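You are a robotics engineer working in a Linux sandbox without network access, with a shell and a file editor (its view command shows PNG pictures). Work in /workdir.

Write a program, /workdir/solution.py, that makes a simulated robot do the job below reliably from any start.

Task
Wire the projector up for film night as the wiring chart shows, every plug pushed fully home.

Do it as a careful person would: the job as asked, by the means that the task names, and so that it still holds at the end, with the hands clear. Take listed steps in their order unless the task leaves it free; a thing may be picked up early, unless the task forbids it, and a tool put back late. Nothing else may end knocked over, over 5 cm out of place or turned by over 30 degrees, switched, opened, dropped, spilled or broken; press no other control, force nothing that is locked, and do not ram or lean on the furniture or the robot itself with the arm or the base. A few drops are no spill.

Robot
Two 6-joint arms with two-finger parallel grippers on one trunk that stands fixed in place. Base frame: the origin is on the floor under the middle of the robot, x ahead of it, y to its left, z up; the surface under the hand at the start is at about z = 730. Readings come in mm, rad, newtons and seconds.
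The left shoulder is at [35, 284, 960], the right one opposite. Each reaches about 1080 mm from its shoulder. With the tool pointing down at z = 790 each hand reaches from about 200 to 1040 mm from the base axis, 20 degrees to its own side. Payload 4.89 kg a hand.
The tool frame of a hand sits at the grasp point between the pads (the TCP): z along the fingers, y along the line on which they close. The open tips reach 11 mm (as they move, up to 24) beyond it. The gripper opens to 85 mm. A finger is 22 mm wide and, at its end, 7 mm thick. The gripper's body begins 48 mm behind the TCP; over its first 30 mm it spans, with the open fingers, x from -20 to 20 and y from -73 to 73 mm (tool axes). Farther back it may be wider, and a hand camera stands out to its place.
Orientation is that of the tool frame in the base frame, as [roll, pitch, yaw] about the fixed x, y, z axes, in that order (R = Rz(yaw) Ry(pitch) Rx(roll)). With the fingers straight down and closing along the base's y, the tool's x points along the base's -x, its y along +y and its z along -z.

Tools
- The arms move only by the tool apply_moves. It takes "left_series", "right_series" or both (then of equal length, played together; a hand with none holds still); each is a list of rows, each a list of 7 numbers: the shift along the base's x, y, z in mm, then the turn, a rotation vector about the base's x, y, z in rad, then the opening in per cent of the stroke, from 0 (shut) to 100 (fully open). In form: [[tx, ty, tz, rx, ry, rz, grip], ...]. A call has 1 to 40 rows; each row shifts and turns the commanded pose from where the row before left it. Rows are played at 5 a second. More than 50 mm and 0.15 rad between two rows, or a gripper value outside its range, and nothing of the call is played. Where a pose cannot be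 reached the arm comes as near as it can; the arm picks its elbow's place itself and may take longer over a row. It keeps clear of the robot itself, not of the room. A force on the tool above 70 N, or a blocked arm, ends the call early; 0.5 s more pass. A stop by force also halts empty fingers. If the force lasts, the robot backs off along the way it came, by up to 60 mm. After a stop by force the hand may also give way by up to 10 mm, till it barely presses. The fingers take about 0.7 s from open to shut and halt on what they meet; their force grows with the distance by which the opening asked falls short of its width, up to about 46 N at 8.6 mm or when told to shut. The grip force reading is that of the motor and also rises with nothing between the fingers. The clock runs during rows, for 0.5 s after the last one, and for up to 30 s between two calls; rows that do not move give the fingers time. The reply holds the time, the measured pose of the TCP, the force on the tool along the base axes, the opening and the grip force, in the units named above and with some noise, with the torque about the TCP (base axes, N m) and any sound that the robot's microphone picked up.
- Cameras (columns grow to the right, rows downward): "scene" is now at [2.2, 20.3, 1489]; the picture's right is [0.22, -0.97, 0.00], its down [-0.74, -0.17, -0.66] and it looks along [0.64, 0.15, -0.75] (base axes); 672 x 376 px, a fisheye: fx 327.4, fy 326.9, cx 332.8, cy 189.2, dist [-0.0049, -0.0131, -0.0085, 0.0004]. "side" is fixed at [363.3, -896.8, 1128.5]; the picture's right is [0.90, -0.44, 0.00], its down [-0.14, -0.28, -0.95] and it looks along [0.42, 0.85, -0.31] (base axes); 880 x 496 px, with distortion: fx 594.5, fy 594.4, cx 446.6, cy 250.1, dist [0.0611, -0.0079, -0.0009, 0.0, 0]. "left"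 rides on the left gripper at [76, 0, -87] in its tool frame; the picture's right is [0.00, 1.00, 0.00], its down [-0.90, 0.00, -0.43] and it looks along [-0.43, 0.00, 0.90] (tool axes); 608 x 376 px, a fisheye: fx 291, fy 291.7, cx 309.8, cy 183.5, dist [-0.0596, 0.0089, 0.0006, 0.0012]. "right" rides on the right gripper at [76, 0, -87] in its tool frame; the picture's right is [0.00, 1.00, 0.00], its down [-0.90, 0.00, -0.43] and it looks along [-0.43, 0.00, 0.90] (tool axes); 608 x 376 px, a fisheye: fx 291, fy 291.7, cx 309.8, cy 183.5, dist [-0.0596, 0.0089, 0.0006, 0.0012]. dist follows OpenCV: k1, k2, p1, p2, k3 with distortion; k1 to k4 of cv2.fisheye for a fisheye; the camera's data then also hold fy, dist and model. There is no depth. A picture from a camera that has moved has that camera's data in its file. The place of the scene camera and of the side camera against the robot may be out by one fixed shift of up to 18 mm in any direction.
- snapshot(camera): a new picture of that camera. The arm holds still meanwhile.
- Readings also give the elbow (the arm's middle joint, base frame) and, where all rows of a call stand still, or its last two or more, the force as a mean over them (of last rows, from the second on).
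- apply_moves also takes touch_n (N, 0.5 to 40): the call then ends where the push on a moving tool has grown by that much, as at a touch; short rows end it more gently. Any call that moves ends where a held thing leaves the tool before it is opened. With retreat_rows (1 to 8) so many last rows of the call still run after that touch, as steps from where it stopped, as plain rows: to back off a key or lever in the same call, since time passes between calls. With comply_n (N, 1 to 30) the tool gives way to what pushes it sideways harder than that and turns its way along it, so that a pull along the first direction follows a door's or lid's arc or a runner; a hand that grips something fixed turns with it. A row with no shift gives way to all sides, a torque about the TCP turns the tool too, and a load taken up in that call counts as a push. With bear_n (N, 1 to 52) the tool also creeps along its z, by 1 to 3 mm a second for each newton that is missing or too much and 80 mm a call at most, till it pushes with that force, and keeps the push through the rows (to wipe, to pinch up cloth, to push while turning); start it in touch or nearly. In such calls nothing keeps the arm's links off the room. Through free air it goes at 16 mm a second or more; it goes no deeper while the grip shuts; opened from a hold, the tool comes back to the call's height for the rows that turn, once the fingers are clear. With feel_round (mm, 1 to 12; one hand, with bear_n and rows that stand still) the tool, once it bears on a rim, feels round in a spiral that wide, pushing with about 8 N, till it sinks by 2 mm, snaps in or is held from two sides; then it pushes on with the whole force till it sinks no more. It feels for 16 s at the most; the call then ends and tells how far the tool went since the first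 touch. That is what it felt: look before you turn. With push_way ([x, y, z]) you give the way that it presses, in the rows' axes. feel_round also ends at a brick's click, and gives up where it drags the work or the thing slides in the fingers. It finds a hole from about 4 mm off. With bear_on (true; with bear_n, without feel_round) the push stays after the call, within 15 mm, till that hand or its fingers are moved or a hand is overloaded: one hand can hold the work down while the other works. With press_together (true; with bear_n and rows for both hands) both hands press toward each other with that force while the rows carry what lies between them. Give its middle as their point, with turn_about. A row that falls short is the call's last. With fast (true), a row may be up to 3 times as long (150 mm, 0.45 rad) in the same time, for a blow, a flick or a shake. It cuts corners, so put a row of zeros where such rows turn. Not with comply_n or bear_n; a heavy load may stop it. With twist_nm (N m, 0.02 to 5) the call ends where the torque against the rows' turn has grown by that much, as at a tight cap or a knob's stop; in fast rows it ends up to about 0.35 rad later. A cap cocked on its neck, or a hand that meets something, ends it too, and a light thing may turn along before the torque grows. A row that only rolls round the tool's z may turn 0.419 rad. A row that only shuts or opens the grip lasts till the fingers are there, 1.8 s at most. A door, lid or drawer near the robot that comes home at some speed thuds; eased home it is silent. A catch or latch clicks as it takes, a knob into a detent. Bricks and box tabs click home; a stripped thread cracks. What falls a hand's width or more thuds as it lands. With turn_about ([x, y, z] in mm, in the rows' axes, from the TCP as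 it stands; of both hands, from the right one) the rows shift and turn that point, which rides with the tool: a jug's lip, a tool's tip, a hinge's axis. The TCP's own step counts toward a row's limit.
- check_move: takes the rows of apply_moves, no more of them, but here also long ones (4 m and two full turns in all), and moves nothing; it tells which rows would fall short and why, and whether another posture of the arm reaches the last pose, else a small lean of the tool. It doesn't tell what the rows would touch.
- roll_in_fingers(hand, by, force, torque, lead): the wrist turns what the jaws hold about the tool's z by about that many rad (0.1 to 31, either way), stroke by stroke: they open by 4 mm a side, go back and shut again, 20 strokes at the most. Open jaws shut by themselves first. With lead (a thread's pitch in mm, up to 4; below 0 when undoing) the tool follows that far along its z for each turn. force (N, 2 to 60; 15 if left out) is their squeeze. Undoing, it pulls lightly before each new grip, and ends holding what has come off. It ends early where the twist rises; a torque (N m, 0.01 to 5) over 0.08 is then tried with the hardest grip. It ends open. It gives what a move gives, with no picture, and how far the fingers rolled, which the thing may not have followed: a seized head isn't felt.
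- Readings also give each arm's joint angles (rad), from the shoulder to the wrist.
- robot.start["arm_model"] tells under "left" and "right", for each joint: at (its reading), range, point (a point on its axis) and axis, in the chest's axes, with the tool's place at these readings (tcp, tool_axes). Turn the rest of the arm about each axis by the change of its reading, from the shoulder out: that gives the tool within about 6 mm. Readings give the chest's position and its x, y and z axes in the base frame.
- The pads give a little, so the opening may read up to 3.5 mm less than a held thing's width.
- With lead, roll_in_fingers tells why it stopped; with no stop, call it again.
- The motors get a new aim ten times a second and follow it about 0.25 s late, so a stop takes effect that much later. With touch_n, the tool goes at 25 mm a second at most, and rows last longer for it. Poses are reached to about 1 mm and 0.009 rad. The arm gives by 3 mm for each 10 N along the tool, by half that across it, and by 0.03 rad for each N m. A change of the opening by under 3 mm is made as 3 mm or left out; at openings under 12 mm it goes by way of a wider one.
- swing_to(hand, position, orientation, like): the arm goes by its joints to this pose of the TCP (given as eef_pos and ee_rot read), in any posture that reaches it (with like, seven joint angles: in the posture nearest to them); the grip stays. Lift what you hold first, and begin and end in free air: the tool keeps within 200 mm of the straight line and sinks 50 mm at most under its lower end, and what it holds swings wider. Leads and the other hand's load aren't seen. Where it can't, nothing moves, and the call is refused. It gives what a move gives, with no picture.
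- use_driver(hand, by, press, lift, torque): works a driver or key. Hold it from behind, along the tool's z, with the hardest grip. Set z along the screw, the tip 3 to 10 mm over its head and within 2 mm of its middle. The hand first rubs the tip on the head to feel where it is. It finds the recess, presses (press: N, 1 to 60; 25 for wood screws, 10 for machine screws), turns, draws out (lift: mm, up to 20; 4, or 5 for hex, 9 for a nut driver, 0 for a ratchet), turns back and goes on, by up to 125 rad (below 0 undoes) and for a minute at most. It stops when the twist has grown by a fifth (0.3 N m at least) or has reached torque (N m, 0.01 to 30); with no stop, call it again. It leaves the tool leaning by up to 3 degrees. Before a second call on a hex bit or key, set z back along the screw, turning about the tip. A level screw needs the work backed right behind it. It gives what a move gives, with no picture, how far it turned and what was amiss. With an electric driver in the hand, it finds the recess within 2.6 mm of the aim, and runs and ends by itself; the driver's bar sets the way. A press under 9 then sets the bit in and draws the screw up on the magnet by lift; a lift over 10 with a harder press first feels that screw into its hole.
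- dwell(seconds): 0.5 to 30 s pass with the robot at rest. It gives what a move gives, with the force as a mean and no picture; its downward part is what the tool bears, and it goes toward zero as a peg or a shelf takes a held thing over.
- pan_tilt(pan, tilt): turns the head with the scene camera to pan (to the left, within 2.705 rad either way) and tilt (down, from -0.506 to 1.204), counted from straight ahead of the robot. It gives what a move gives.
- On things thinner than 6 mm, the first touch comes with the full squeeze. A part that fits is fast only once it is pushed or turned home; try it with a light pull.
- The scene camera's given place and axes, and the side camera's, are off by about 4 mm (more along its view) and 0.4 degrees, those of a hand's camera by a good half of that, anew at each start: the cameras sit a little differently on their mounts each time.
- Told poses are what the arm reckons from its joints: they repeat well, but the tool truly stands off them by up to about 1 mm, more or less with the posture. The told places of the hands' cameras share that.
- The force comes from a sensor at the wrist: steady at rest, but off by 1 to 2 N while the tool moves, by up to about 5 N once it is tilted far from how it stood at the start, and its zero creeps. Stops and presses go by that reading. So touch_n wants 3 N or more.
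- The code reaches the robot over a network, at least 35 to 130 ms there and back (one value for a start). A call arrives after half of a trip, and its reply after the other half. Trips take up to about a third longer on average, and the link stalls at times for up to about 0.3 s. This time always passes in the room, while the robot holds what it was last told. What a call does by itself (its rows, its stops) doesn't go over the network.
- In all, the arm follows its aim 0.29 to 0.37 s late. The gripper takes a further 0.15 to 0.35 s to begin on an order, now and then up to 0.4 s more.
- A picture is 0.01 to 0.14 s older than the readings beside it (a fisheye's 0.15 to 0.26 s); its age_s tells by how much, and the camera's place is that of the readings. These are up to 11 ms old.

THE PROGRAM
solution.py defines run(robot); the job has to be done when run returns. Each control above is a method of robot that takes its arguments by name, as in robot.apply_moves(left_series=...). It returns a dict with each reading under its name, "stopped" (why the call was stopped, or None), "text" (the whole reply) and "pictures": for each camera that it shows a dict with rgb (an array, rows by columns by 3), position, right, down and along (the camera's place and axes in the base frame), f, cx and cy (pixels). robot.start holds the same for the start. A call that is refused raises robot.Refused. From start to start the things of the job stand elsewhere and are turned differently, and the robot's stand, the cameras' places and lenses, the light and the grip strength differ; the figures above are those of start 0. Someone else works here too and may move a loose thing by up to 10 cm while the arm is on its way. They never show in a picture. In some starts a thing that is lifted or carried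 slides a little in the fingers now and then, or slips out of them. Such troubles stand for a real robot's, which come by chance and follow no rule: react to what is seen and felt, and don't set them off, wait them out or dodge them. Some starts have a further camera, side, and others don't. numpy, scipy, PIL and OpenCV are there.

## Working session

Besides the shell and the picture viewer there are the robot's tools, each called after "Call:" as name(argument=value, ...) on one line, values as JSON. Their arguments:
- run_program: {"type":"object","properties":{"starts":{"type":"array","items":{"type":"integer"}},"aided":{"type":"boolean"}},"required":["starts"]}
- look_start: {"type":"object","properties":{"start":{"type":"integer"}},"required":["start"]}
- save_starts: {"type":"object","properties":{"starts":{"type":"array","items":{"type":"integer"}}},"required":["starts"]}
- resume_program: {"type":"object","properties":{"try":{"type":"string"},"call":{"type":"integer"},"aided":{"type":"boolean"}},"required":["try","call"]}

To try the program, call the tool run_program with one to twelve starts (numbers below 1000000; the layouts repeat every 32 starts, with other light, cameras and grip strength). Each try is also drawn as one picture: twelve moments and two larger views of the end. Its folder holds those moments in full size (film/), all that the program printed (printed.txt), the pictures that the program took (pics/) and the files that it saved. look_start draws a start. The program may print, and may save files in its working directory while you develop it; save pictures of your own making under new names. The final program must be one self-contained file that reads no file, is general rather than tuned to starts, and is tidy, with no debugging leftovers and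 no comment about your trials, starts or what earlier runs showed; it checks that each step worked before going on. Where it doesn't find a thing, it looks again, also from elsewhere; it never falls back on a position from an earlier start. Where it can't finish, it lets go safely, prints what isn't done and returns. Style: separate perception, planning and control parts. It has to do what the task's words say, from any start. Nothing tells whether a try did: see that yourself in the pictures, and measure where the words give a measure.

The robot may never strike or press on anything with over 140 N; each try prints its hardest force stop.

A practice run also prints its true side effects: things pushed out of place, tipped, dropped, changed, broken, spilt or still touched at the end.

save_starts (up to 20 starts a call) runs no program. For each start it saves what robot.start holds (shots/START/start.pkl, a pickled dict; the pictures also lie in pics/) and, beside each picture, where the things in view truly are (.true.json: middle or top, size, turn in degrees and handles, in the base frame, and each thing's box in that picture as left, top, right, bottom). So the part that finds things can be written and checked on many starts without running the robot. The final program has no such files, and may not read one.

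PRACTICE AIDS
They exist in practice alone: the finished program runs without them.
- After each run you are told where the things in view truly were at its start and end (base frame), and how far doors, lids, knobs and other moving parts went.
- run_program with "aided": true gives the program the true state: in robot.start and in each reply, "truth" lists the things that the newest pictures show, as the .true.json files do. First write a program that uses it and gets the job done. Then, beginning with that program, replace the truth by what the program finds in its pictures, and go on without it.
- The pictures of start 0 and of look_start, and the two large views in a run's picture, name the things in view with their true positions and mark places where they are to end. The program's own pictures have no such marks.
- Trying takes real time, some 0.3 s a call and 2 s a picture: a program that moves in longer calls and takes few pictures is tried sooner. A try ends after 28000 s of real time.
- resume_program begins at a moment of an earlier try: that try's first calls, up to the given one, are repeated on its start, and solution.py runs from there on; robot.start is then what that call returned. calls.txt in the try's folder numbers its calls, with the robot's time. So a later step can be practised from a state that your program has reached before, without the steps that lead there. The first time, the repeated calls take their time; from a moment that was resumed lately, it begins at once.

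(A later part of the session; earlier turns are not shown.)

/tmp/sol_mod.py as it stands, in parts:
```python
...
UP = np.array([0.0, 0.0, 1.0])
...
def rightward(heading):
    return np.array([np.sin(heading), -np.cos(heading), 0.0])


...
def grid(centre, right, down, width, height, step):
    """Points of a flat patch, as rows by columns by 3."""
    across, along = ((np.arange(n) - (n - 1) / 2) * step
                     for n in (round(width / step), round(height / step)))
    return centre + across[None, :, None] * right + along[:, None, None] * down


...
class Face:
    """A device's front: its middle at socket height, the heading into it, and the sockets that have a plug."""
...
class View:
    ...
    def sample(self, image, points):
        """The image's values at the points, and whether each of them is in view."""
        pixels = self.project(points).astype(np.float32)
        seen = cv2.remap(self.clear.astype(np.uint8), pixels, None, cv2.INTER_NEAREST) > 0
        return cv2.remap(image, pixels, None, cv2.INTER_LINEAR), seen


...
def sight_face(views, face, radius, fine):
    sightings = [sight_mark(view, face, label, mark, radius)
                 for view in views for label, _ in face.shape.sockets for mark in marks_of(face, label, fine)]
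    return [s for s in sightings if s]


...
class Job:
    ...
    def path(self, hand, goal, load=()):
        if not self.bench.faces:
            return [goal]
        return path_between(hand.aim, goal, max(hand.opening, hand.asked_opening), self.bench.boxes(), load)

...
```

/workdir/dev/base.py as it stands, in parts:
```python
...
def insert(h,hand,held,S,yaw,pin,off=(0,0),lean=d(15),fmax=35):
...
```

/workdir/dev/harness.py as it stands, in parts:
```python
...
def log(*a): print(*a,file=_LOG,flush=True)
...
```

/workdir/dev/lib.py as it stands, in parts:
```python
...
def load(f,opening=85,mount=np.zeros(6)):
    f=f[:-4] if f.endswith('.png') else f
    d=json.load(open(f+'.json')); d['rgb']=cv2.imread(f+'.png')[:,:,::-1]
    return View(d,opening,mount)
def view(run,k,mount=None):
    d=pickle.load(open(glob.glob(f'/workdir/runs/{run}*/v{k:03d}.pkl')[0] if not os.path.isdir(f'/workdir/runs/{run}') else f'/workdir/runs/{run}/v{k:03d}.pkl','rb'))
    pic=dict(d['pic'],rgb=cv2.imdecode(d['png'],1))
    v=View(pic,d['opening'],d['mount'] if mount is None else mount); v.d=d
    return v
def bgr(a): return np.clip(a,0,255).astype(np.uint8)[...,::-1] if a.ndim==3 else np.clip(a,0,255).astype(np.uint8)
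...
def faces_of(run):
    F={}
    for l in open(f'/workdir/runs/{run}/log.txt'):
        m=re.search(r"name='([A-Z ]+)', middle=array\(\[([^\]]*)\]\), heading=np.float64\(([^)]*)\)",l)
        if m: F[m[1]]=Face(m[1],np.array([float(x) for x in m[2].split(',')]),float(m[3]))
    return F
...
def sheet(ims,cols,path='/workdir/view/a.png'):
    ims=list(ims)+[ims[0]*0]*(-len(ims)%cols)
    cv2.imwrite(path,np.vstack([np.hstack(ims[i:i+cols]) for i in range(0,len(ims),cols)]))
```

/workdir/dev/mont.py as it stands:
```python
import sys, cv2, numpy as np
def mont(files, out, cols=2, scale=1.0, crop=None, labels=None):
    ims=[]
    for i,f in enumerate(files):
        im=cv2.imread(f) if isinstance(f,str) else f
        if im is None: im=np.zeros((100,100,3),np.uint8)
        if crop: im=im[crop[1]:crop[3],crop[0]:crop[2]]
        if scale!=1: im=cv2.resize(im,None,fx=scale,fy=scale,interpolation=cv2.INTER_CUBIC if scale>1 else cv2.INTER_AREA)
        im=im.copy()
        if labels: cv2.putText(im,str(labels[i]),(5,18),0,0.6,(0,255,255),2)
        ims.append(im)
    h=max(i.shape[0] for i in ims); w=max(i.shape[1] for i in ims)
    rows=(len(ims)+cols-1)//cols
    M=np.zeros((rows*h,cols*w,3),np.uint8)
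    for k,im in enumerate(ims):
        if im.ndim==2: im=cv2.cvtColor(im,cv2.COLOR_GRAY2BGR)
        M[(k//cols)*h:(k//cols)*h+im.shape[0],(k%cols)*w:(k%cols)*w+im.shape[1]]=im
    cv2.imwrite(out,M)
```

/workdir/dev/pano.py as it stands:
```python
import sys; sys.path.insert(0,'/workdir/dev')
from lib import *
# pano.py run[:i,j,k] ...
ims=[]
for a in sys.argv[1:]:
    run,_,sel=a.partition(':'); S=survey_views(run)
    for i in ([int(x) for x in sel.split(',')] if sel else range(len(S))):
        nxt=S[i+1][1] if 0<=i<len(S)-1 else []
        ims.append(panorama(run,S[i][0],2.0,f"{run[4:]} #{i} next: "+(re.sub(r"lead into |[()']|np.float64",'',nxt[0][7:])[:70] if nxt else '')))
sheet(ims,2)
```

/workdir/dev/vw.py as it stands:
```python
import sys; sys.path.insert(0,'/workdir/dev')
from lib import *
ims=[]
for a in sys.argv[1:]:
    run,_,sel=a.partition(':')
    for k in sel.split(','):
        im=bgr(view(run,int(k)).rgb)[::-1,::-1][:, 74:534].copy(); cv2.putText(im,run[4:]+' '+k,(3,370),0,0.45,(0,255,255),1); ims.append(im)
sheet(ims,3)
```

View /workdir/view/a.png

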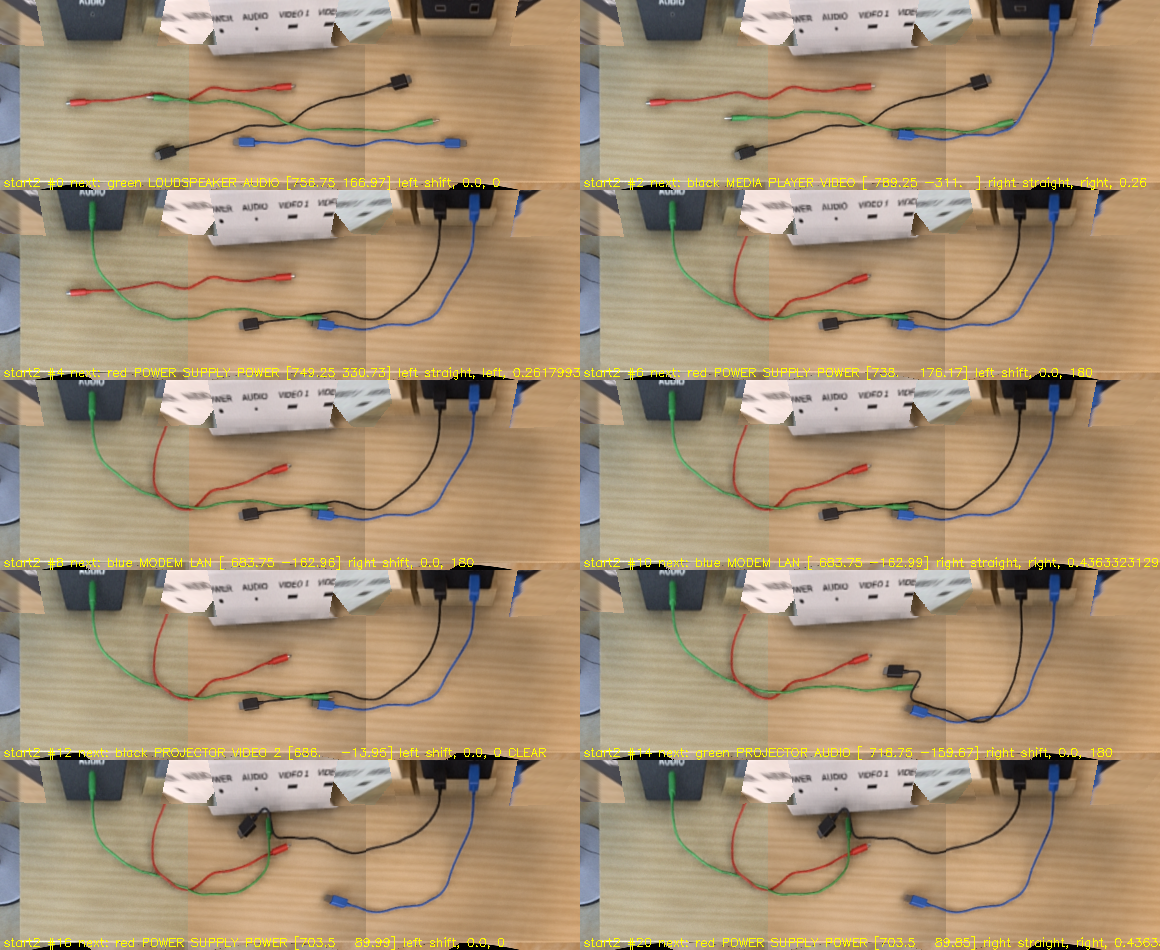

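```bash
cd /workdir; cat dev/trace.py; python - <<'E'
import re,glob
for f in sorted(glob.glob('/workdir/runs/009*/log.txt')+glob.glob('/workdir/runs/010*/log.txt')):
    out=[];mx=0;beh=False
    for l in open(f):
        if l.startswith('  TRY'): mx=0;beh=False
        m=re.match(r'\s+(in|dr) \[\s*(\S+)\s+(\S+)\s*\]',l)
        if m: mx=max(mx,float(m[3]))
        if 'BEHIND' in l: beh=True
        if l.startswith('  RESULT'):
            w=l.split(); out.append(f"{w[1][:3]}/{w[4][:3]}:{mx:.0f}{'b' if beh else ''}")
    print(f.split('/')[-2],' '.join(out))
E
ls shots | head -40 | tr '\n' ' '; ls shots/0 shots/0/pics
```

```text
import sys,re
# trace.py pattern run...
pat=sys.argv[1]
for run in sys.argv[2:]:
    cur=None
    for l in open(f'/workdir/runs/{run}/log.txt'):
        if l.startswith('CHOSEN'): name=l[7:].split(' [')[0].replace(' lead into','')
        if l.startswith('  TRY'): cur=(cur or run[9:]+' '+name+': ')+'|'+''.join(re.findall(r'\((.*)\)',l)).replace(' ','')+' '
        elif l.startswith(('    in','    dr')) and cur:
            n=[float(x) for x in re.findall(r'-?\d+\.?\d*(?:e-?\d+)?',l)]
            if abs(n[1])>2 or 'True' in l: cur+=f"{n[0]:.1f}:{n[1]:.0f}{'*' if 'True' in l else ''} "
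        elif l.startswith('  BEHIND') and cur: cur+='BEHIND w'+l.split()[1]+' '
        elif l.startswith(('  RESULT','  SETBACK')) and cur:
            cur+=l.strip()[:45] if 'SETB' in l else 'OK'
            if re.search(pat,cur): print(cur)
            cur=None
009_start0 bla/'VI:0 bla/2'):0
009_start11 bla/'VI:0
009_start14 red/'PO:0 bla/'VI:0
009_start2 red/lef:0 red/'PO:0 bla/'VI:0 gre/rig:0 gre/lef:0 blu/rig:0
009_start20 bla/'VI:0
009_start31 red/lef:0 red/'PO:0 bla/'VI:0
009_start4 red/lef:0 bla/'VI:0 bla/2'):0 red/'PO:0 gre/lef:0
009_start6 bla/'VI:0 gre/lef:0
010_start0 gre/LOU:10b blu/MED:11 red/POW:11 red/PRO:11 blu/MOD:16 gre/PRO:18b bla/PRO:14
010_start13 red/POW:19b gre/LOU:15 bla/MED:20 blu/MED:15b red/PRO:11 blu/MOD:26 gre/PRO:19
010_start2 blu/MED:14b bla/MED:21 gre/LOU:9 blu/MOD:14
010_start21 blu/MED:12b bla/MED:18 red/POW:14 gre/LOU:40b red/PRO:21 gre/PRO:10 blu/MOD:15b bla/PRO:11
010_start31 blu/MED:11b bla/MED:14 red/POW:14 gre/LOU:14b red/PRO:13 blu/MOD:21 gre/PRO:18
010_start4 red/POW:20b gre/LOU:15 blu/MED:25b red/PRO:10 blu/MOD:19 gre/PRO:8 bla/PRO:16
010_start5 red/POW:19 blu/MED:17 red/PRO:19b gre/LOU:20 blu/MOD:17 gre/PRO:20b bla/PRO:23
010_start6 blu/MED:18 bla/MED:10 gre/LOU:24b blu/MOD:26b gre/PRO:19 bla/PRO:16 red/PRO:10
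0 1 10 11 12 13 14 15 16 17 18 19 2 20 21 22 23 24 25 26 27 28 29 3 30 31 4 5 6 7 8 9 shots/0:
pics
start.pkl

shots/0/pics:
000_left.json
000_left.png
000_left.true.json
000_right.json
000_right.png
000_right.true.json
000_scene.json
000_scene.png
000_scene.true.json
000_side.json
000_side.png
000_side.true.json
```

```bash
cd /workdir; python dev/trace.py 'green LOUD|black MED' 010_start21 010_start5 010_start6 010_start13 | cut -c1-420; python dev/trace.py 'red|blue' 010_start13 010_start4 | cut -c1-300; python - <<'E'
import json,glob,numpy as np
for s in range(32):
    T={}
    for f in glob.glob(f'/workdir/shots/{s}/pics/*.true.json'):
        d=json.load(open(f)); d=d if isinstance(d,list) else d.get('things',d)
        for t in d: T[(t['name'],round(t['centre'][1]/5))]=t
    p=[t for (n,_),t in T.items() if 'projector' in n.lower()]
    py=p[0]['centre'][1] if p else 0
    print(s,'py%d'%py,' '.join(f"{c[:3]}:"+'/'.join('%d,%d'%(t['centre'][0],t['centre'][1]-py) for t in sorted([t for (n,_),t in T.items() if n==c+' plug'],key=lambda t:-t['centre'][1])) for c in('red','green','black','blue')))
E
```

```text
21 black MEDIA PLAYER VIDEO: |0,0 1.2:2 1.7:5 2.2:6 2.4:7 2.8:10 3.9:12 4.3:13 5.0:16 5.1:18 9.0:10* OK
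21 green LOUDSPEAKER AUDIO: |0,0 5.5:3 6.4:5 6.8:7 6.9:7 9.2:5 9.7:7 9.7:10 BEHIND w5.7 10.4:3 10.6:6 11.0:7 11.4:10 12.1:12 12.3:14 13.8:14 14.5:12 15.7:14 17.1:14 20.0:9 21.3:9 22.1:10 23.3:10 24.0:11 25.4:10 26.9:10 28.1:9 28.3:14 28.4:17 29.5:18 29.8:19 30.3:22 30.8:26 31.2:26 31.5:28 31.7:31 32.3:34 32.9:36 33.3:36 34.2:39 35.9:40 37.6:40 42.2:32* OK
5 black MEDIA PLAYER VIDEO: |0,0 1.3:3 1.9:5 2.2:6 2.7:7 2.8:9 BEHIND w0.0 BEHIND w0.0 SETBACK the plug is not in its socket
5 green LOUDSPEAKER AUDIO: |0,0 4.3:4 4.7:6 7.2:3 7.8:5 8.2:6 8.4:6 10.3:4 11.0:5 11.5:8 11.9:9 12.9:10 13.9:11 14.8:11 15.8:11 17.9:11 18.3:12 20.0:10 20.6:11 22.5:11 23.4:11 24.6:10 26.6:10 27.8:10 28.8:9 29.6:12 30.2:11 32.4:10 33.6:10 34.8:10 35.5:11 36.5:9 37.2:10 39.0:11 40.6:10 41.2:12 41.4:17 42.0:18 43.5:15 44.8:16 44.8:20 46.8:18* OK
6 black MEDIA PLAYER VIDEO: |0,0 2.4:3 3.0:4 3.3:5 4.3:6 4.7:8 5.4:10 7.0:7 8.6:8* OK
6 green LOUDSPEAKER AUDIO: |0,0 1.2:2 3.8:3 4.4:5 4.8:6 5.3:7 7.2:5 7.6:6 7.6:11 BEHIND w2.9 7.8:3 7.9:6 8.2:8 9.0:10 9.3:12 11.1:12 12.4:12 13.4:13 13.9:15 14.1:17 15.4:19 15.4:22 17.3:19 17.4:22 18.6:24 20.0:23* OK
13 green LOUDSPEAKER AUDIO: |0,0 3.1:4 6.4:3 7.1:4 8.3:4 9.5:4 10.0:6 10.2:7 10.9:9 11.3:10 12.1:13 12.2:13 14.2:13 15.0:15* OK
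13 black MEDIA PLAYER VIDEO: |0,0 2.3:3 2.8:5 3.1:7 3.4:9 4.5:11 5.0:13 6.0:15 6.1:16 6.1:20 9.9:12* OK
13 red POWER SUPPLY POWER: |0,0 5.7:3 6.3:3 6.7:5 6.8:6 7.2:8 8.3:10 BEHIND w5.9 9.5:3 9.6:6 9.5:9 9.8:10 10.2:13 10.8:17 11.1:19 13.8:14 14.8:15* OK
13 blue MEDIA PLAYER LAN: |0,0 5.4:2 6.5:4 7.9:3 7.8:4 8.9:4 9.1:6 9.8:8 9.8:10 BEHIND w5.9 10.2:6 10.3:10 11.7:9 11.6:12 11.7:15 14.8:9* OK
13 red PROJECTOR POWER: |0,0 1.9:3 3.0:4 3.6:5 3.9:6 4.5:7 4.9:8 5.6:11 7.0:10 8.0:10 9.6:9* OK
13 blue MODEM LAN: |0,0 4.1:3 4.8:5 5.3:6 6.0:7 6.2:9 8.5:6 8.6:9 9.1:12 10.0:13 10.1:17 10.2:20 11.3:20 11.3:24 11.4:26 OK
4 red POWER SUPPLY POWER: |0,0 5.7:2 6.5:4 6.8:6 7.0:6 7.7:10 BEHIND w6.5 8.9:3 9.0:7 9.3:8 10.0:11 10.2:13 10.6:16 10.8:18 11.2:20 13.7:16 14.4:16* OK
4 blue MEDIA PLAYER LAN: |0,0 5.7:2 6.8:3 7.3:4 8.4:5 8.4:7 9.5:6 9.5:9 9.6:13 10.0:15 10.6:18 10.8:20 12.5:21 12.6:22 12.8:25 BEHIND w3.2 14.4:5 14.6:6 15.4:9 16.0:12 16.2:13 16.9:16 17.1:17 17.6:20 18.0:23 18.6:25 21.4:20* OK
4 red PROJECTOR POWER: |0,0 0.4:4 1.7:3 2.4:4 2.6:6 3.7:6 4.1:8 4.4:8 5.1:10 7.5:7 8.4:8* OK
4 blue MODEM LAN: |0,0 4.2:3 5.1:6 5.4:6 6.1:7 8.3:5 8.6:6 8.6:8 9.2:10 9.6:12 9.9:15 10.1:19 11.7:17 13.3:14* OK
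0 py0 red:758,326/786,-82 gre:721,237/801,-301 bla:825,-23/822,-512 blu:645,23/639,-390
1 py0 red:797,269/832,-134 gre:656,267/688,-276 bla:844,135/744,-343 blu:634,-8/660,-420
2 py0 red:747,331/779,-78 gre:756,170/709,-364 bla:648,156/788,-311 blu:669,-5/667,-418
3 py0 red:811,265/810,-144 gre:682,92/796,-436 bla:760,-77/757,-548 blu:671,-130/711,-541
4 py0 red:746,312/772,-96 gre:677,307/693,-237 bla:724,-6/758,-494 blu:623,84/667,-327
5 py0 red:775,300/810,-107 gre:866,196/706,-319 bla:743,70/741,-419 blu:660,-30/624,-441
6 py0 red:734,251/816,-151 gre:665,288/689,-255 bla:773,165/737,-322 blu:725,-84/701,-496
7 py0 red:819,210/795,-198 gre:677,217/783,-305 bla:748,50/671,-433 blu:652,-119/748,-512
8 py0 red:865,400/877,-9 gre:830,262/766,-269 bla:790,166/804,-322 blu:686,-31/756,-438
9 py0 red:771,290/777,-119 gre:746,211/702,-331 bla:833,-18/855,-507 blu:741,-88/749,-501
10 py0 red:835,343/787,-64 gre:713,322/761,-210 bla:835,-46/787,-533 blu:660,-49/647,-462
11 py0 red:785,423/811,14 gre:727,387/813,-150 bla:746,67/836,-414 blu:648,-4/664,-417
12 py0 red:746,380/805,-26 gre:728,291/771,-249 bla:750,129/717,-329 blu:677,-41/766,-444
13 py0 red:809,433/807,23 gre:677,291/761,-231 bla:740,143/823,-333 blu:654,61/699,-350
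14 py-16 red:747,333/815,-72 gre:703,372/781,-166 bla:752,135/844,-346 blu:644,138/632,-275
15 py0 red:771,258/818,-149 gre:705,279/829,-248 bla:716,50/848,-422 blu:647,-16/663,-429
16 py0 red:804,318/838,-90 gre:770,256/820,-282 bla:862,26/709,-435 blu:638,76/711,-331
17 py0 red:813,223/847,-185 gre:849,153/786,-386 bla:733,116/743,-373 blu:646,-50/629,-463
18 py0 red:756,275/786,-133 gre:672,170/629,-372 bla:841,61/751,-420 blu:670,-111/662,-524
19 py0 red:792,280/796,-124 gre:739,279/803,-261 bla:842,52/839,-437 blu:624,174/715,-228
20 py1 red:728,367/808,-35 gre:705,444/700,-100 bla:767,31/804,-456 blu:656,-33/644,-446
21 py0 red:799,192/815,-218 gre:757,97/680,-441 bla:656,21/775,-446 blu:667,-215/791,-608
22 py0 red:762,216/812,-190 gre:717,232/733,-311 bla:780,58/828,-426 blu:738,-23/711,-435
23 py0 red:766,299/728,-109 gre:822,258/777,-284 bla:875,239/885,-250 blu:713,58/701,-355
24 py0 red:786,305/802,-105 gre:734,354/619,-176 bla:736,110/842,-367 blu:623,135/689,-269
25 py0 red:847,377/874,-32 gre:804,295/872,-244 bla:778,199/787,-290 blu:676,145/670,-268
26 py0 red:719,256/791,-145 gre:686,153/701,-391 bla:764,126/772,-360 blu:640,-119/687,-529
27 py0 red:753,317/724,-90 gre:678,166/689,-378 bla:640,25/846,-395 blu:631,-28/644,-441
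28 py0 red:676,179/811,-206 gre:709,382/843,-98 bla:777,28/743,-459 blu:650,-33/698,-443
29 py0 red:769,258/840,-145 gre:658,231/674,-313 bla:744,149/697,-335 blu:720,-13/713,-418
30 py0 red:863,375/874,-34 gre:809,366/837,-177 bla:896,267/881,-222 blu:775,12/725,-398
31 py0 red:819,307/825,-103 gre:676,407/722,-135 bla:774,9/803,-479 blu:651,137/723,-270
```

```bash
cd /workdir; for s in 2 6; do grep -B9 'socket is not where' runs/010_start$s/log.txt | grep -E 'snap|socket' | cut -c1-150; done; grep -h '  socket' runs/010*/log.txt | sed -E 's/.*, np.float64\(([-0-9.]+)\), ([0-9.]+)\)/\2/' | tr '\n' ' '
```

```text
#229 snap left view 57
#233 snap left view 58
#235 snap left view 59
  socket None
  SETBACK the socket is not where it was seen
#183 snap left view 53
#187 snap left view 54
#189 snap left view 55
  socket None
  SETBACK the socket is not where it was seen
0.87 0.92 0.78 0.92 0.93 0.96 0.93 0.91 0.72 0.83 0.89 0.89 0.92 0.97 0.93 0.87 0.95 0.94 0.75   socket None 0.76 0.93 0.96 0.71 0.96 0.91 0.75 0.77 0.93 0.92 0.97 0.93 0.88 0.93 0.81 0.9 0.93 0.97 0.9 0.89 0.9 0.97 0.9 0.85 0.94 0.96 0.94 0.91 0.93 0.92 0.93 0.87 0.95 0.97 0.96 0.93 0.92 0.8 0.88   socket None 0.86 0.83 0.96 0.9 0.79 0.92 0.91 
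```

```bash
cd /workdir; python dev/vw.py 010_start2:57,58,59 010_start6:53,54,55
```

```text
(no output)
```

View /workdir/view/a.png

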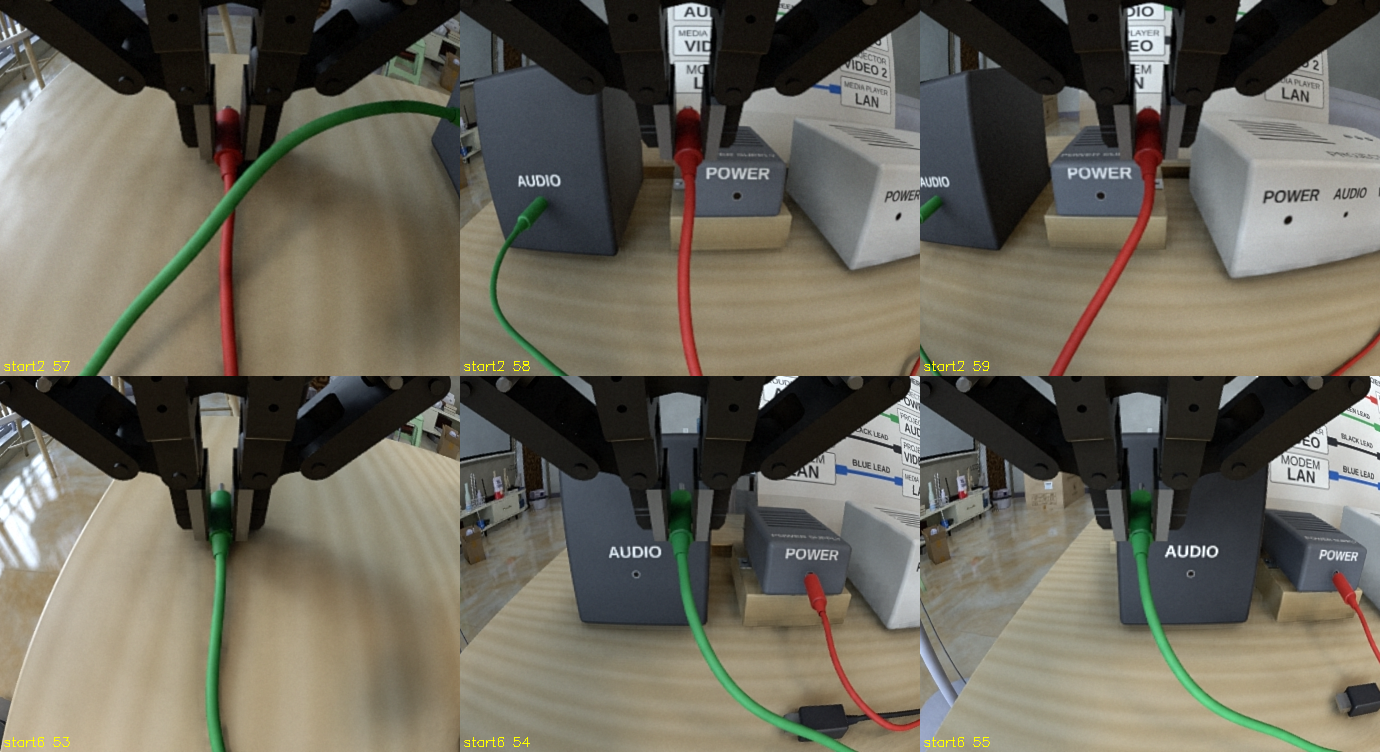

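```bash
cd /workdir; cat > /tmp/t20.py <<'E'
import sys; sys.path.insert(0,'/workdir/dev')
from lib import *
ims=[]
for run,ks,name in (('010_start2',(58,59),'POWER SUPPLY'),('010_start6',(54,55),'LOUDSPEAKER')):
    L=open(f'/workdir/runs/{run}/log.txt').read()
    m=re.search(r"name='%s', middle=array\(\[([^\]]*)\]\), heading=np.float64\(([^)]*)\)"%name,L)
    face=Face(name,np.array([float(x) for x in m[1].split(',')]),float(m[2]))
    V=[view(run,k) for k in ks]; print(face,[v.d['place'] for v in V])
    for r,f in ((12,False),(2,True)): print([(round(s.score,2),s.right) for s in sight_face(V,face,r,f)])
    for v in V:
        im=v.rgb.copy(); im[~v.clear]=im[~v.clear]*0.6+[100,0,100]; ims.append(bgr(im)[::-1,::-1][:,140:470])
sheet(ims,4)
E
python /tmp/t20.py
```

```text
Face(name='POWER SUPPLY', middle=array([878.  , 152.9 , 784.82]), heading=-0.0021672344470604777, score=0.0, taken=frozenset()) [array([802.6, 191.1, 856.4]), array([802.6, 121.1, 856.4])]
[]
[(np.float32(0.66), 0.0), (np.float32(0.9), 12.5), (np.float32(0.65), 0.0)]
Face(name='LOUDSPEAKER', middle=array([874.33, 289.69, 780.39]), heading=0.053119691921058323, score=0.0, taken=frozenset()) [array([797.6, 249.9, 855.2]), array([793.5, 319.8, 855. ])]
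[(np.float32(0.76), 0.0)]
[(np.float32(0.91), 0.0), (np.float32(0.89), -11.0), (np.float32(0.92), 0.0), (np.float32(0.86), 11.0)]
```

View /workdir/view/a.png

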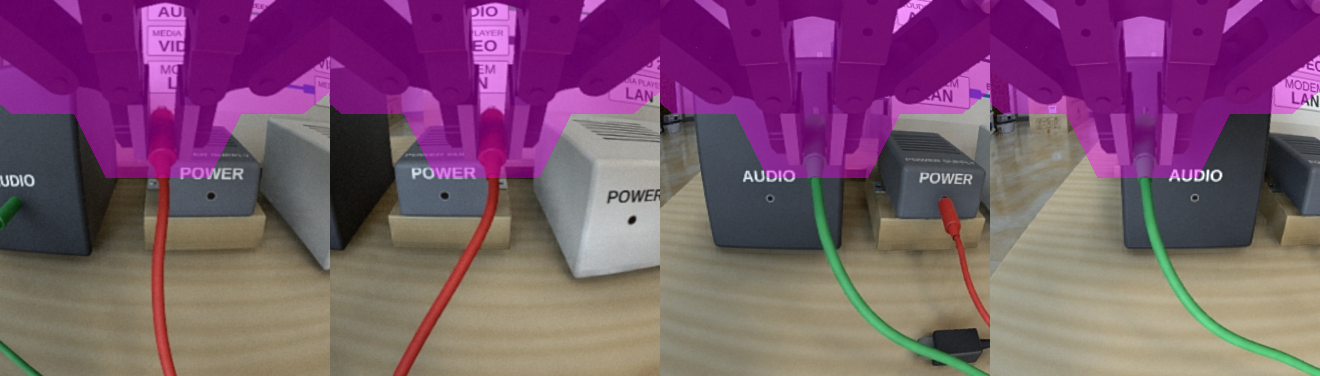

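```bash
cd /workdir; python dev/pano.py 010_start21:4,-1 010_start13:4,-1 010_start31:4,-1 010_start4:4,-1 010_start0:4,-1
```

```text
(no output)
```

View /workdir/view/a.png

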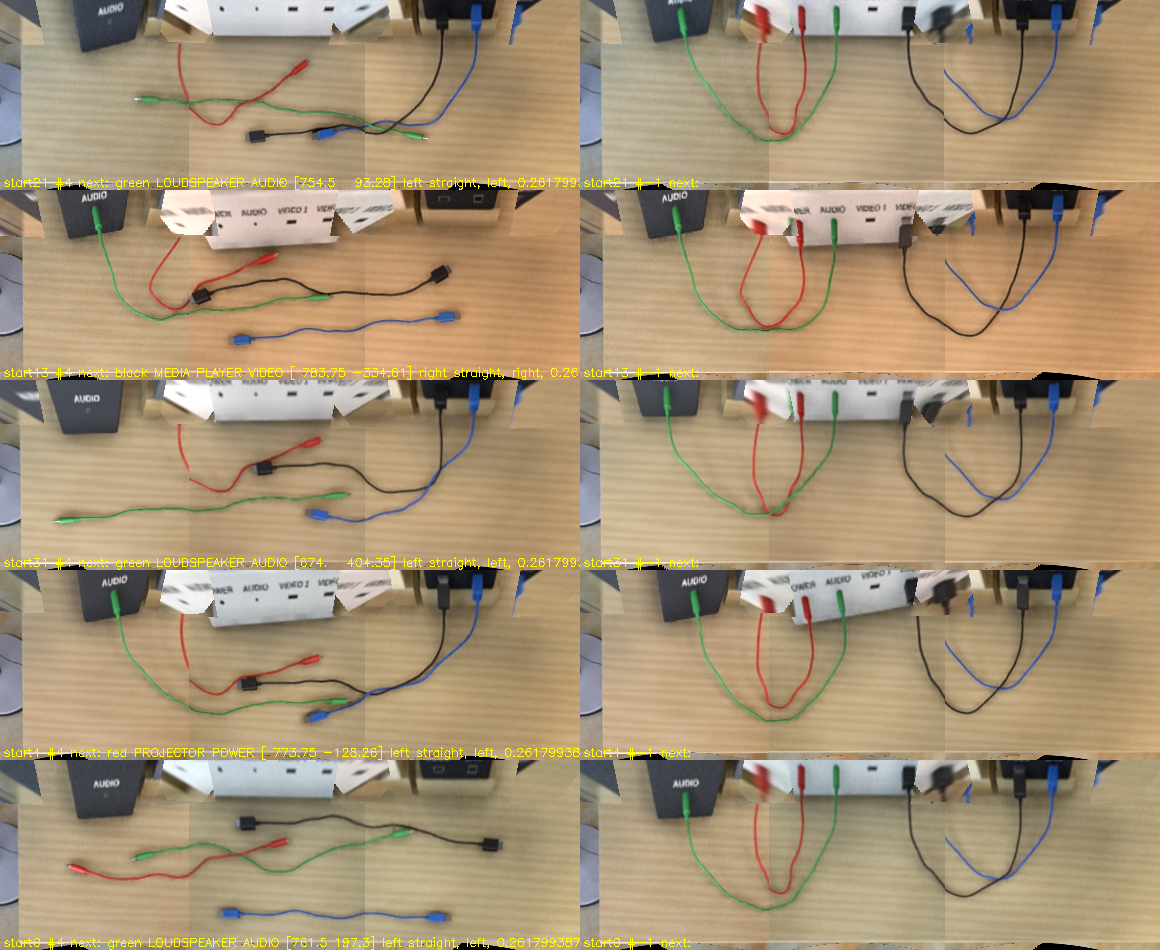

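```bash
cd /workdir; grep -h -A3 '  touched' runs/010*/log.txt | grep -E 'touched|gripped' | awk '{printf "%s%s ", ($1=="touched"?"|":""), $2}'; echo; grep -l 'hardest' runs/010*/log.txt; grep -B6 -A3 'hardest at 82' runs/010*/log.txt | cut -c1-260 | head -30
```

```text
|9.23 |-0.37 12.0 |-1.47 20.8 |0.3 10.4 |-0.23 10.9 |-0.63 16.1 |-0.03 12.0 |-2.51 21.3 |-1.43 20.8 |0.3 11.7 |-0.23 11.7 |0.2 9.9 |1.2 0.0 |-0.93 16.1 |2.07 10.9 |-2.71 21.3 |-1.33 20.8 |-1.08 2.3 |-0.03 12.1 |0.07 10.9 |-2.41 21.1 |-1.13 20.7 |-0.73 16.0 |-0.11 2.7 |-0.13 12.1 |-0.53 16.0 |2.13 10.9 |-1.03 20.7 |-1.03 21.1 |0.17 10.9 |0.5 10.5 |-0.33 15.9 |-0.73 20.7 |0.17 10.8 |0.17 12.0 |0.1 12.0 |6.1 |6.0 |7.87 |7.8 |7.87 |0.6 20.7 |2.0 0.0 |7.4 |5.17 9.9 |0.8 11.7 |-0.3 15.9 |0.2 12.0 |-1.68 12.0 |-0.53 15.9 |-0.83 20.7 |1.07 11.7 |0.87 10.8 |-0.23 12.0 |1.0 15.9 |3.3 16.8 |1.6 10.8 |0.9 9.9 |-1.71 15.9 |-0.03 10.8 |-0.43 15.9 |-0.63 20.7 |-2.48 11.8 |0.17 16.0 |-0.33 20.9 |-1.43 12.2 |-1.33 10.6 |-2.28 11.8 |-1.33 12.2 |0.07 16.0 |-0.23 21.3 |-1.23 10.6 |-0.33 12.0 |-0.33 10.8 |0.07 16.0 |-0.13 20.7 |-0.53 12.0 |-0.03 16.0 |-0.37 20.7 |-0.41 10.8 |-0.1 21.3 |0.17 10.8 |-0.33 20.7 |-2.18 11.5 |-0.03 20.8 |0.07 12.0 |0.37 16.0 |0.2 3.2 |-0.01 12.0 |0.07 12.0 |-0.98 2.5 |0.67 10.8 |0.5 12.0 |-0.2 16.0 |0.67 16.0 |0.4 21.2 |0.67 10.8 |0.27 20.8 |-0.1 20.9 |-1.03 12.1 |-0.33 16.0 |-0.73 10.8 |-0.83 21.2 |-1.0 10.8 |6.0 |5.3 16.0 |-0.53 16.0 |0.6 20.9 |-0.03 10.8 |-2.68 12.1 |-1.13 12.1 |-0.17 12.1 |-0.53 20.9 |-1.03 12.1 
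runs/010_start5/log.txt
```

```bash
cd /workdir; grep -h 'hardest' runs/009*/printed.txt runs/009*/log.txt runs/009*/calls.txt 2>/dev/null | cut -c1-200 | head; for f in runs/009*/log.txt; do grep -B4 -A2 -E 'hardest at (7|8|9)[0-9]' $f | cut -c1-250; done | head -20; ls -la --time-style=full-iso runs/010_start0/{solution.py,v000.pkl,printed.txt} runs/009_start0/printed.txt; head -c 600 runs/010_start0/calls.txt
```

```text
-rw-r--r-- 1 agent agent      9 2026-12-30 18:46:26.870996680 +0000 runs/009_start0/printed.txt
-rw-r--r-- 1 agent agent     52 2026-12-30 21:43:36.396550095 +0000 runs/010_start0/printed.txt
-rw-r--r-- 1 agent agent  71474 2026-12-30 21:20:05.476905797 +0000 runs/010_start0/solution.py
-rw-r--r-- 1 agent agent 370701 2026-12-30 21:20:08.890377518 +0000 runs/010_start0/v000.pkl
1 2.9 s apply_moves
2 3.0 s snapshot
3 3.1 s snapshot
4 5.6 s apply_moves
5 5.7 s snapshot
6 5.7 s snapshot
7 31.6 s apply_moves
8 31.7 s snapshot
9 34.5 s apply_moves
10 34.5 s snapshot
11 36.9 s apply_moves
12 36.9 s snapshot
13 39.7 s apply_moves
14 39.7 s snapshot
15 42.5 s apply_moves
16 42.5 s snapshot
17 44.9 s apply_moves
18 44.9 s snapshot
19 47.7 s apply_moves
20 47.7 s snapshot
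21 49.7 s apply_moves
22 49.7 s snapshot
23 55.4 s apply_moves
24 55.5 s snapshot
25 58.2 s apply_moves
26 58.3 s snapshot
27 60.6 s apply_moves
28 60.7 s snapshot
29 63.5 s apply_moves
30 63.5 s snapshot
31 
```

```bash
cd /workdir; grep -l -E ' 82 N' runs/*/log.txt; grep -h -B5 -A2 -E ' 82 N' runs/*/log.txt | cut -c1-260 | head -24; python dev/vw.py 008_start1:14 2>&1 | tail -1; python - <<'E'
import sys; sys.path.insert(0,'/workdir/dev')
from lib import *
ims=[bgr(view(r,14).rgb)[::-1,::-1] for r in ('008_start1','008_start19','008_start28','008_start5')]
sheet(ims,2)
E
```

```text
runs/010_start5/log.txt
#491 t926.8 r n6 [713.2, -129.7, 838.4] h-97.7 l-0.5 F [1.0, -0.6, -0.1] w 21.2  ['stops so far: 1, the hardest at 92 N']
#492 t930.7 r n16 [713.5, -129.9, 772.4] h-97.7 l-0.5 F [0.6, -0.3, 0.1] w 21.2 {'touch_n': 5} ['stops so far: 1, the hardest at 92 N']
#493 t933.5 r n10 [712.8, -129.8, 758.8] h-97.7 l-0.5 F [-0.2, -0.8, 0.0] w 21.2 {'touch_n': 4} ['stops so far: 1, the hardest at 92 N']
  touched 0.5 [-0.2 -0.8  0. ]
#494 t934.9 r n3 [712.8, -129.8, 758.8] h-97.7 l-0.5 F [0.3, -0.8, 0.2] w 21.2  ['stops so far: 1, the hardest at 92 N']
#495 t936.3 r n3 [712.9, -130.0, 760.2] h-97.8 l-0.6 F [0.4, 0.3, 0.4] w 12.0  ['stops so far: 2, the hardest at 92 N', 'stopped in row 1 (right hand): the force on the tool passed its limit at 82 N (the readings are from after the']
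  gripped 12.0 [-0.3   0.09  1.9 ]
  rest [753.2  -90.09 758.3 ] -98
```

View /workdir/view/a.png

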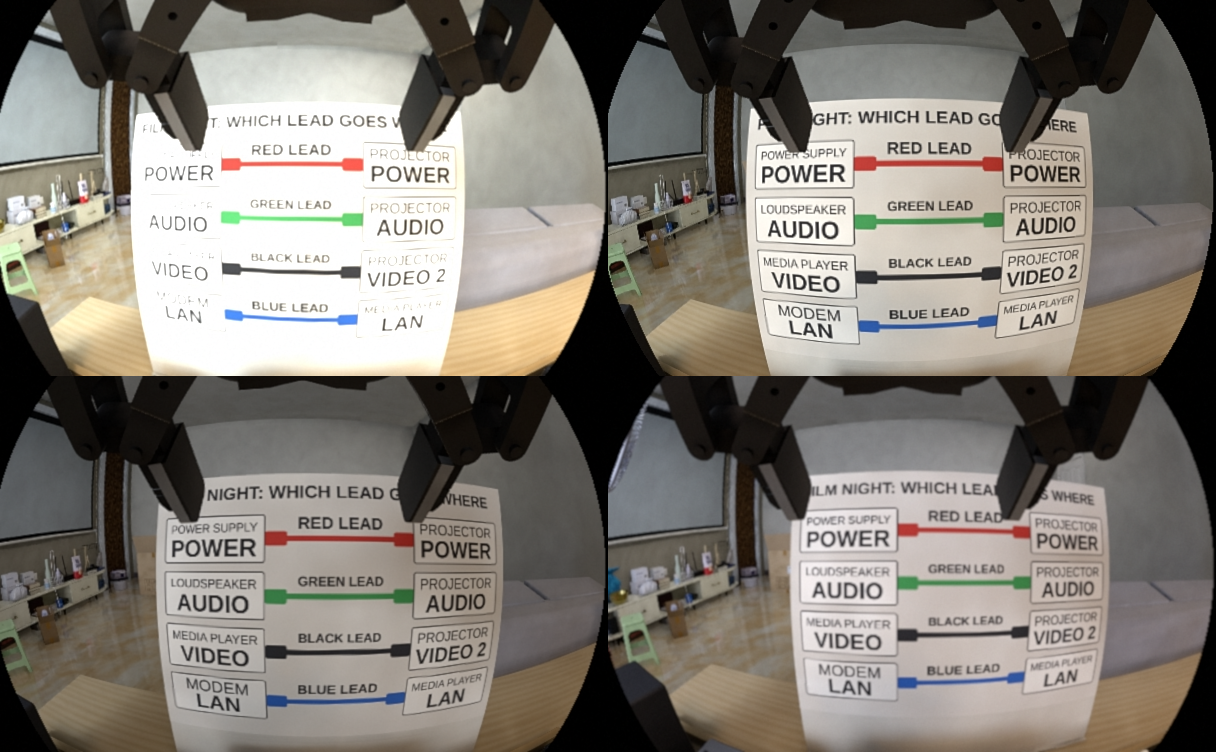

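```bash
cd /workdir; cat > /tmp/t21.py <<'E'
import sys; sys.path.insert(0,'/workdir/dev')
from lib import *
for s in (1,5,19,28,30,21):
    T=json.load(open(f'/workdir/shots/{s}/pics/000_scene.true.json')); T=T if isinstance(T,list) else T['things']
    print(s,[(t['name'],t.get('centre'),t.get('size'),t.get('yaw')) for t in T if any(k in t['name'] for k in('chart','card','roject'))])
print([t['name'] for t in T])
ims=[]
for r in ('008_start19','008_start28'):
    v=view(r,14); print(v.place,v.d['place'],faces_of(r).get('PROJECTOR'))
E
python /tmp/t21.py
```

```text
1 []
5 []
19 []
28 []
30 []
21 []
['red lead', 'red plug', 'red plug', 'green lead', 'green plug', 'green plug', 'black lead', 'black plug', 'black plug', 'blue lead', 'blue plug', 'blue plug', 'loudspeaker']
[ 851.49   -5.97 1053.86] [ 968.3   -6.  1064.6] Face(name='PROJECTOR', middle=array([880.3 ,  -8.61, 781.67]), heading=0.00040188120580214115, score=0.0, taken=frozenset())
[ 851.85  -61.11 1054.78] [ 963.   -64.1 1068.2] Face(name='PROJECTOR', middle=array([877.97, -60.37, 781.69]), heading=-0.004031317459414093, score=0.0, taken=frozenset())
```

```bash
cd /workdir; cat > /tmp/t21.py <<'E'
import sys; sys.path.insert(0,'/workdir/dev')
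from lib import *
ims=[]
for s in (19,28,30,21,3,26):
    v=view(f'008_start{s}',14); f=faces_of(f'008_start{s}')['PROJECTOR']; print(s,f.middle,round(np.degrees(f.heading),1),v.place)
    pts=grid(np.array([1170,f.middle[1],970.]),rightward(0),-UP,460,360,1.0)
    im,seen=v.sample(v.rgb,pts); im[~seen]=im[~seen]*.6+[100,0,100]; ims.append(bgr(im))
sheet(ims,3)
E
python /tmp/t21.py
```

```text
19 [880.3   -8.61 781.67] 0.0 [ 851.49   -5.97 1053.86]
28 [877.97 -60.37 781.69] -0.2 [ 851.85  -61.11 1054.78]
30 [902.91  35.97 782.36] 2.8 [ 876.41   33.99 1054.22]
21 [ 879.92 -158.29  783.29] 0.1 [ 850.35 -158.79 1052.22]
3 [ 854.51 -154.97  781.7 ] 0.3 [ 825.47 -155.68 1053.24]
26 [ 863.24 -104.03  781.99] -1.8 [ 830.54 -103.24 1053.33]
```

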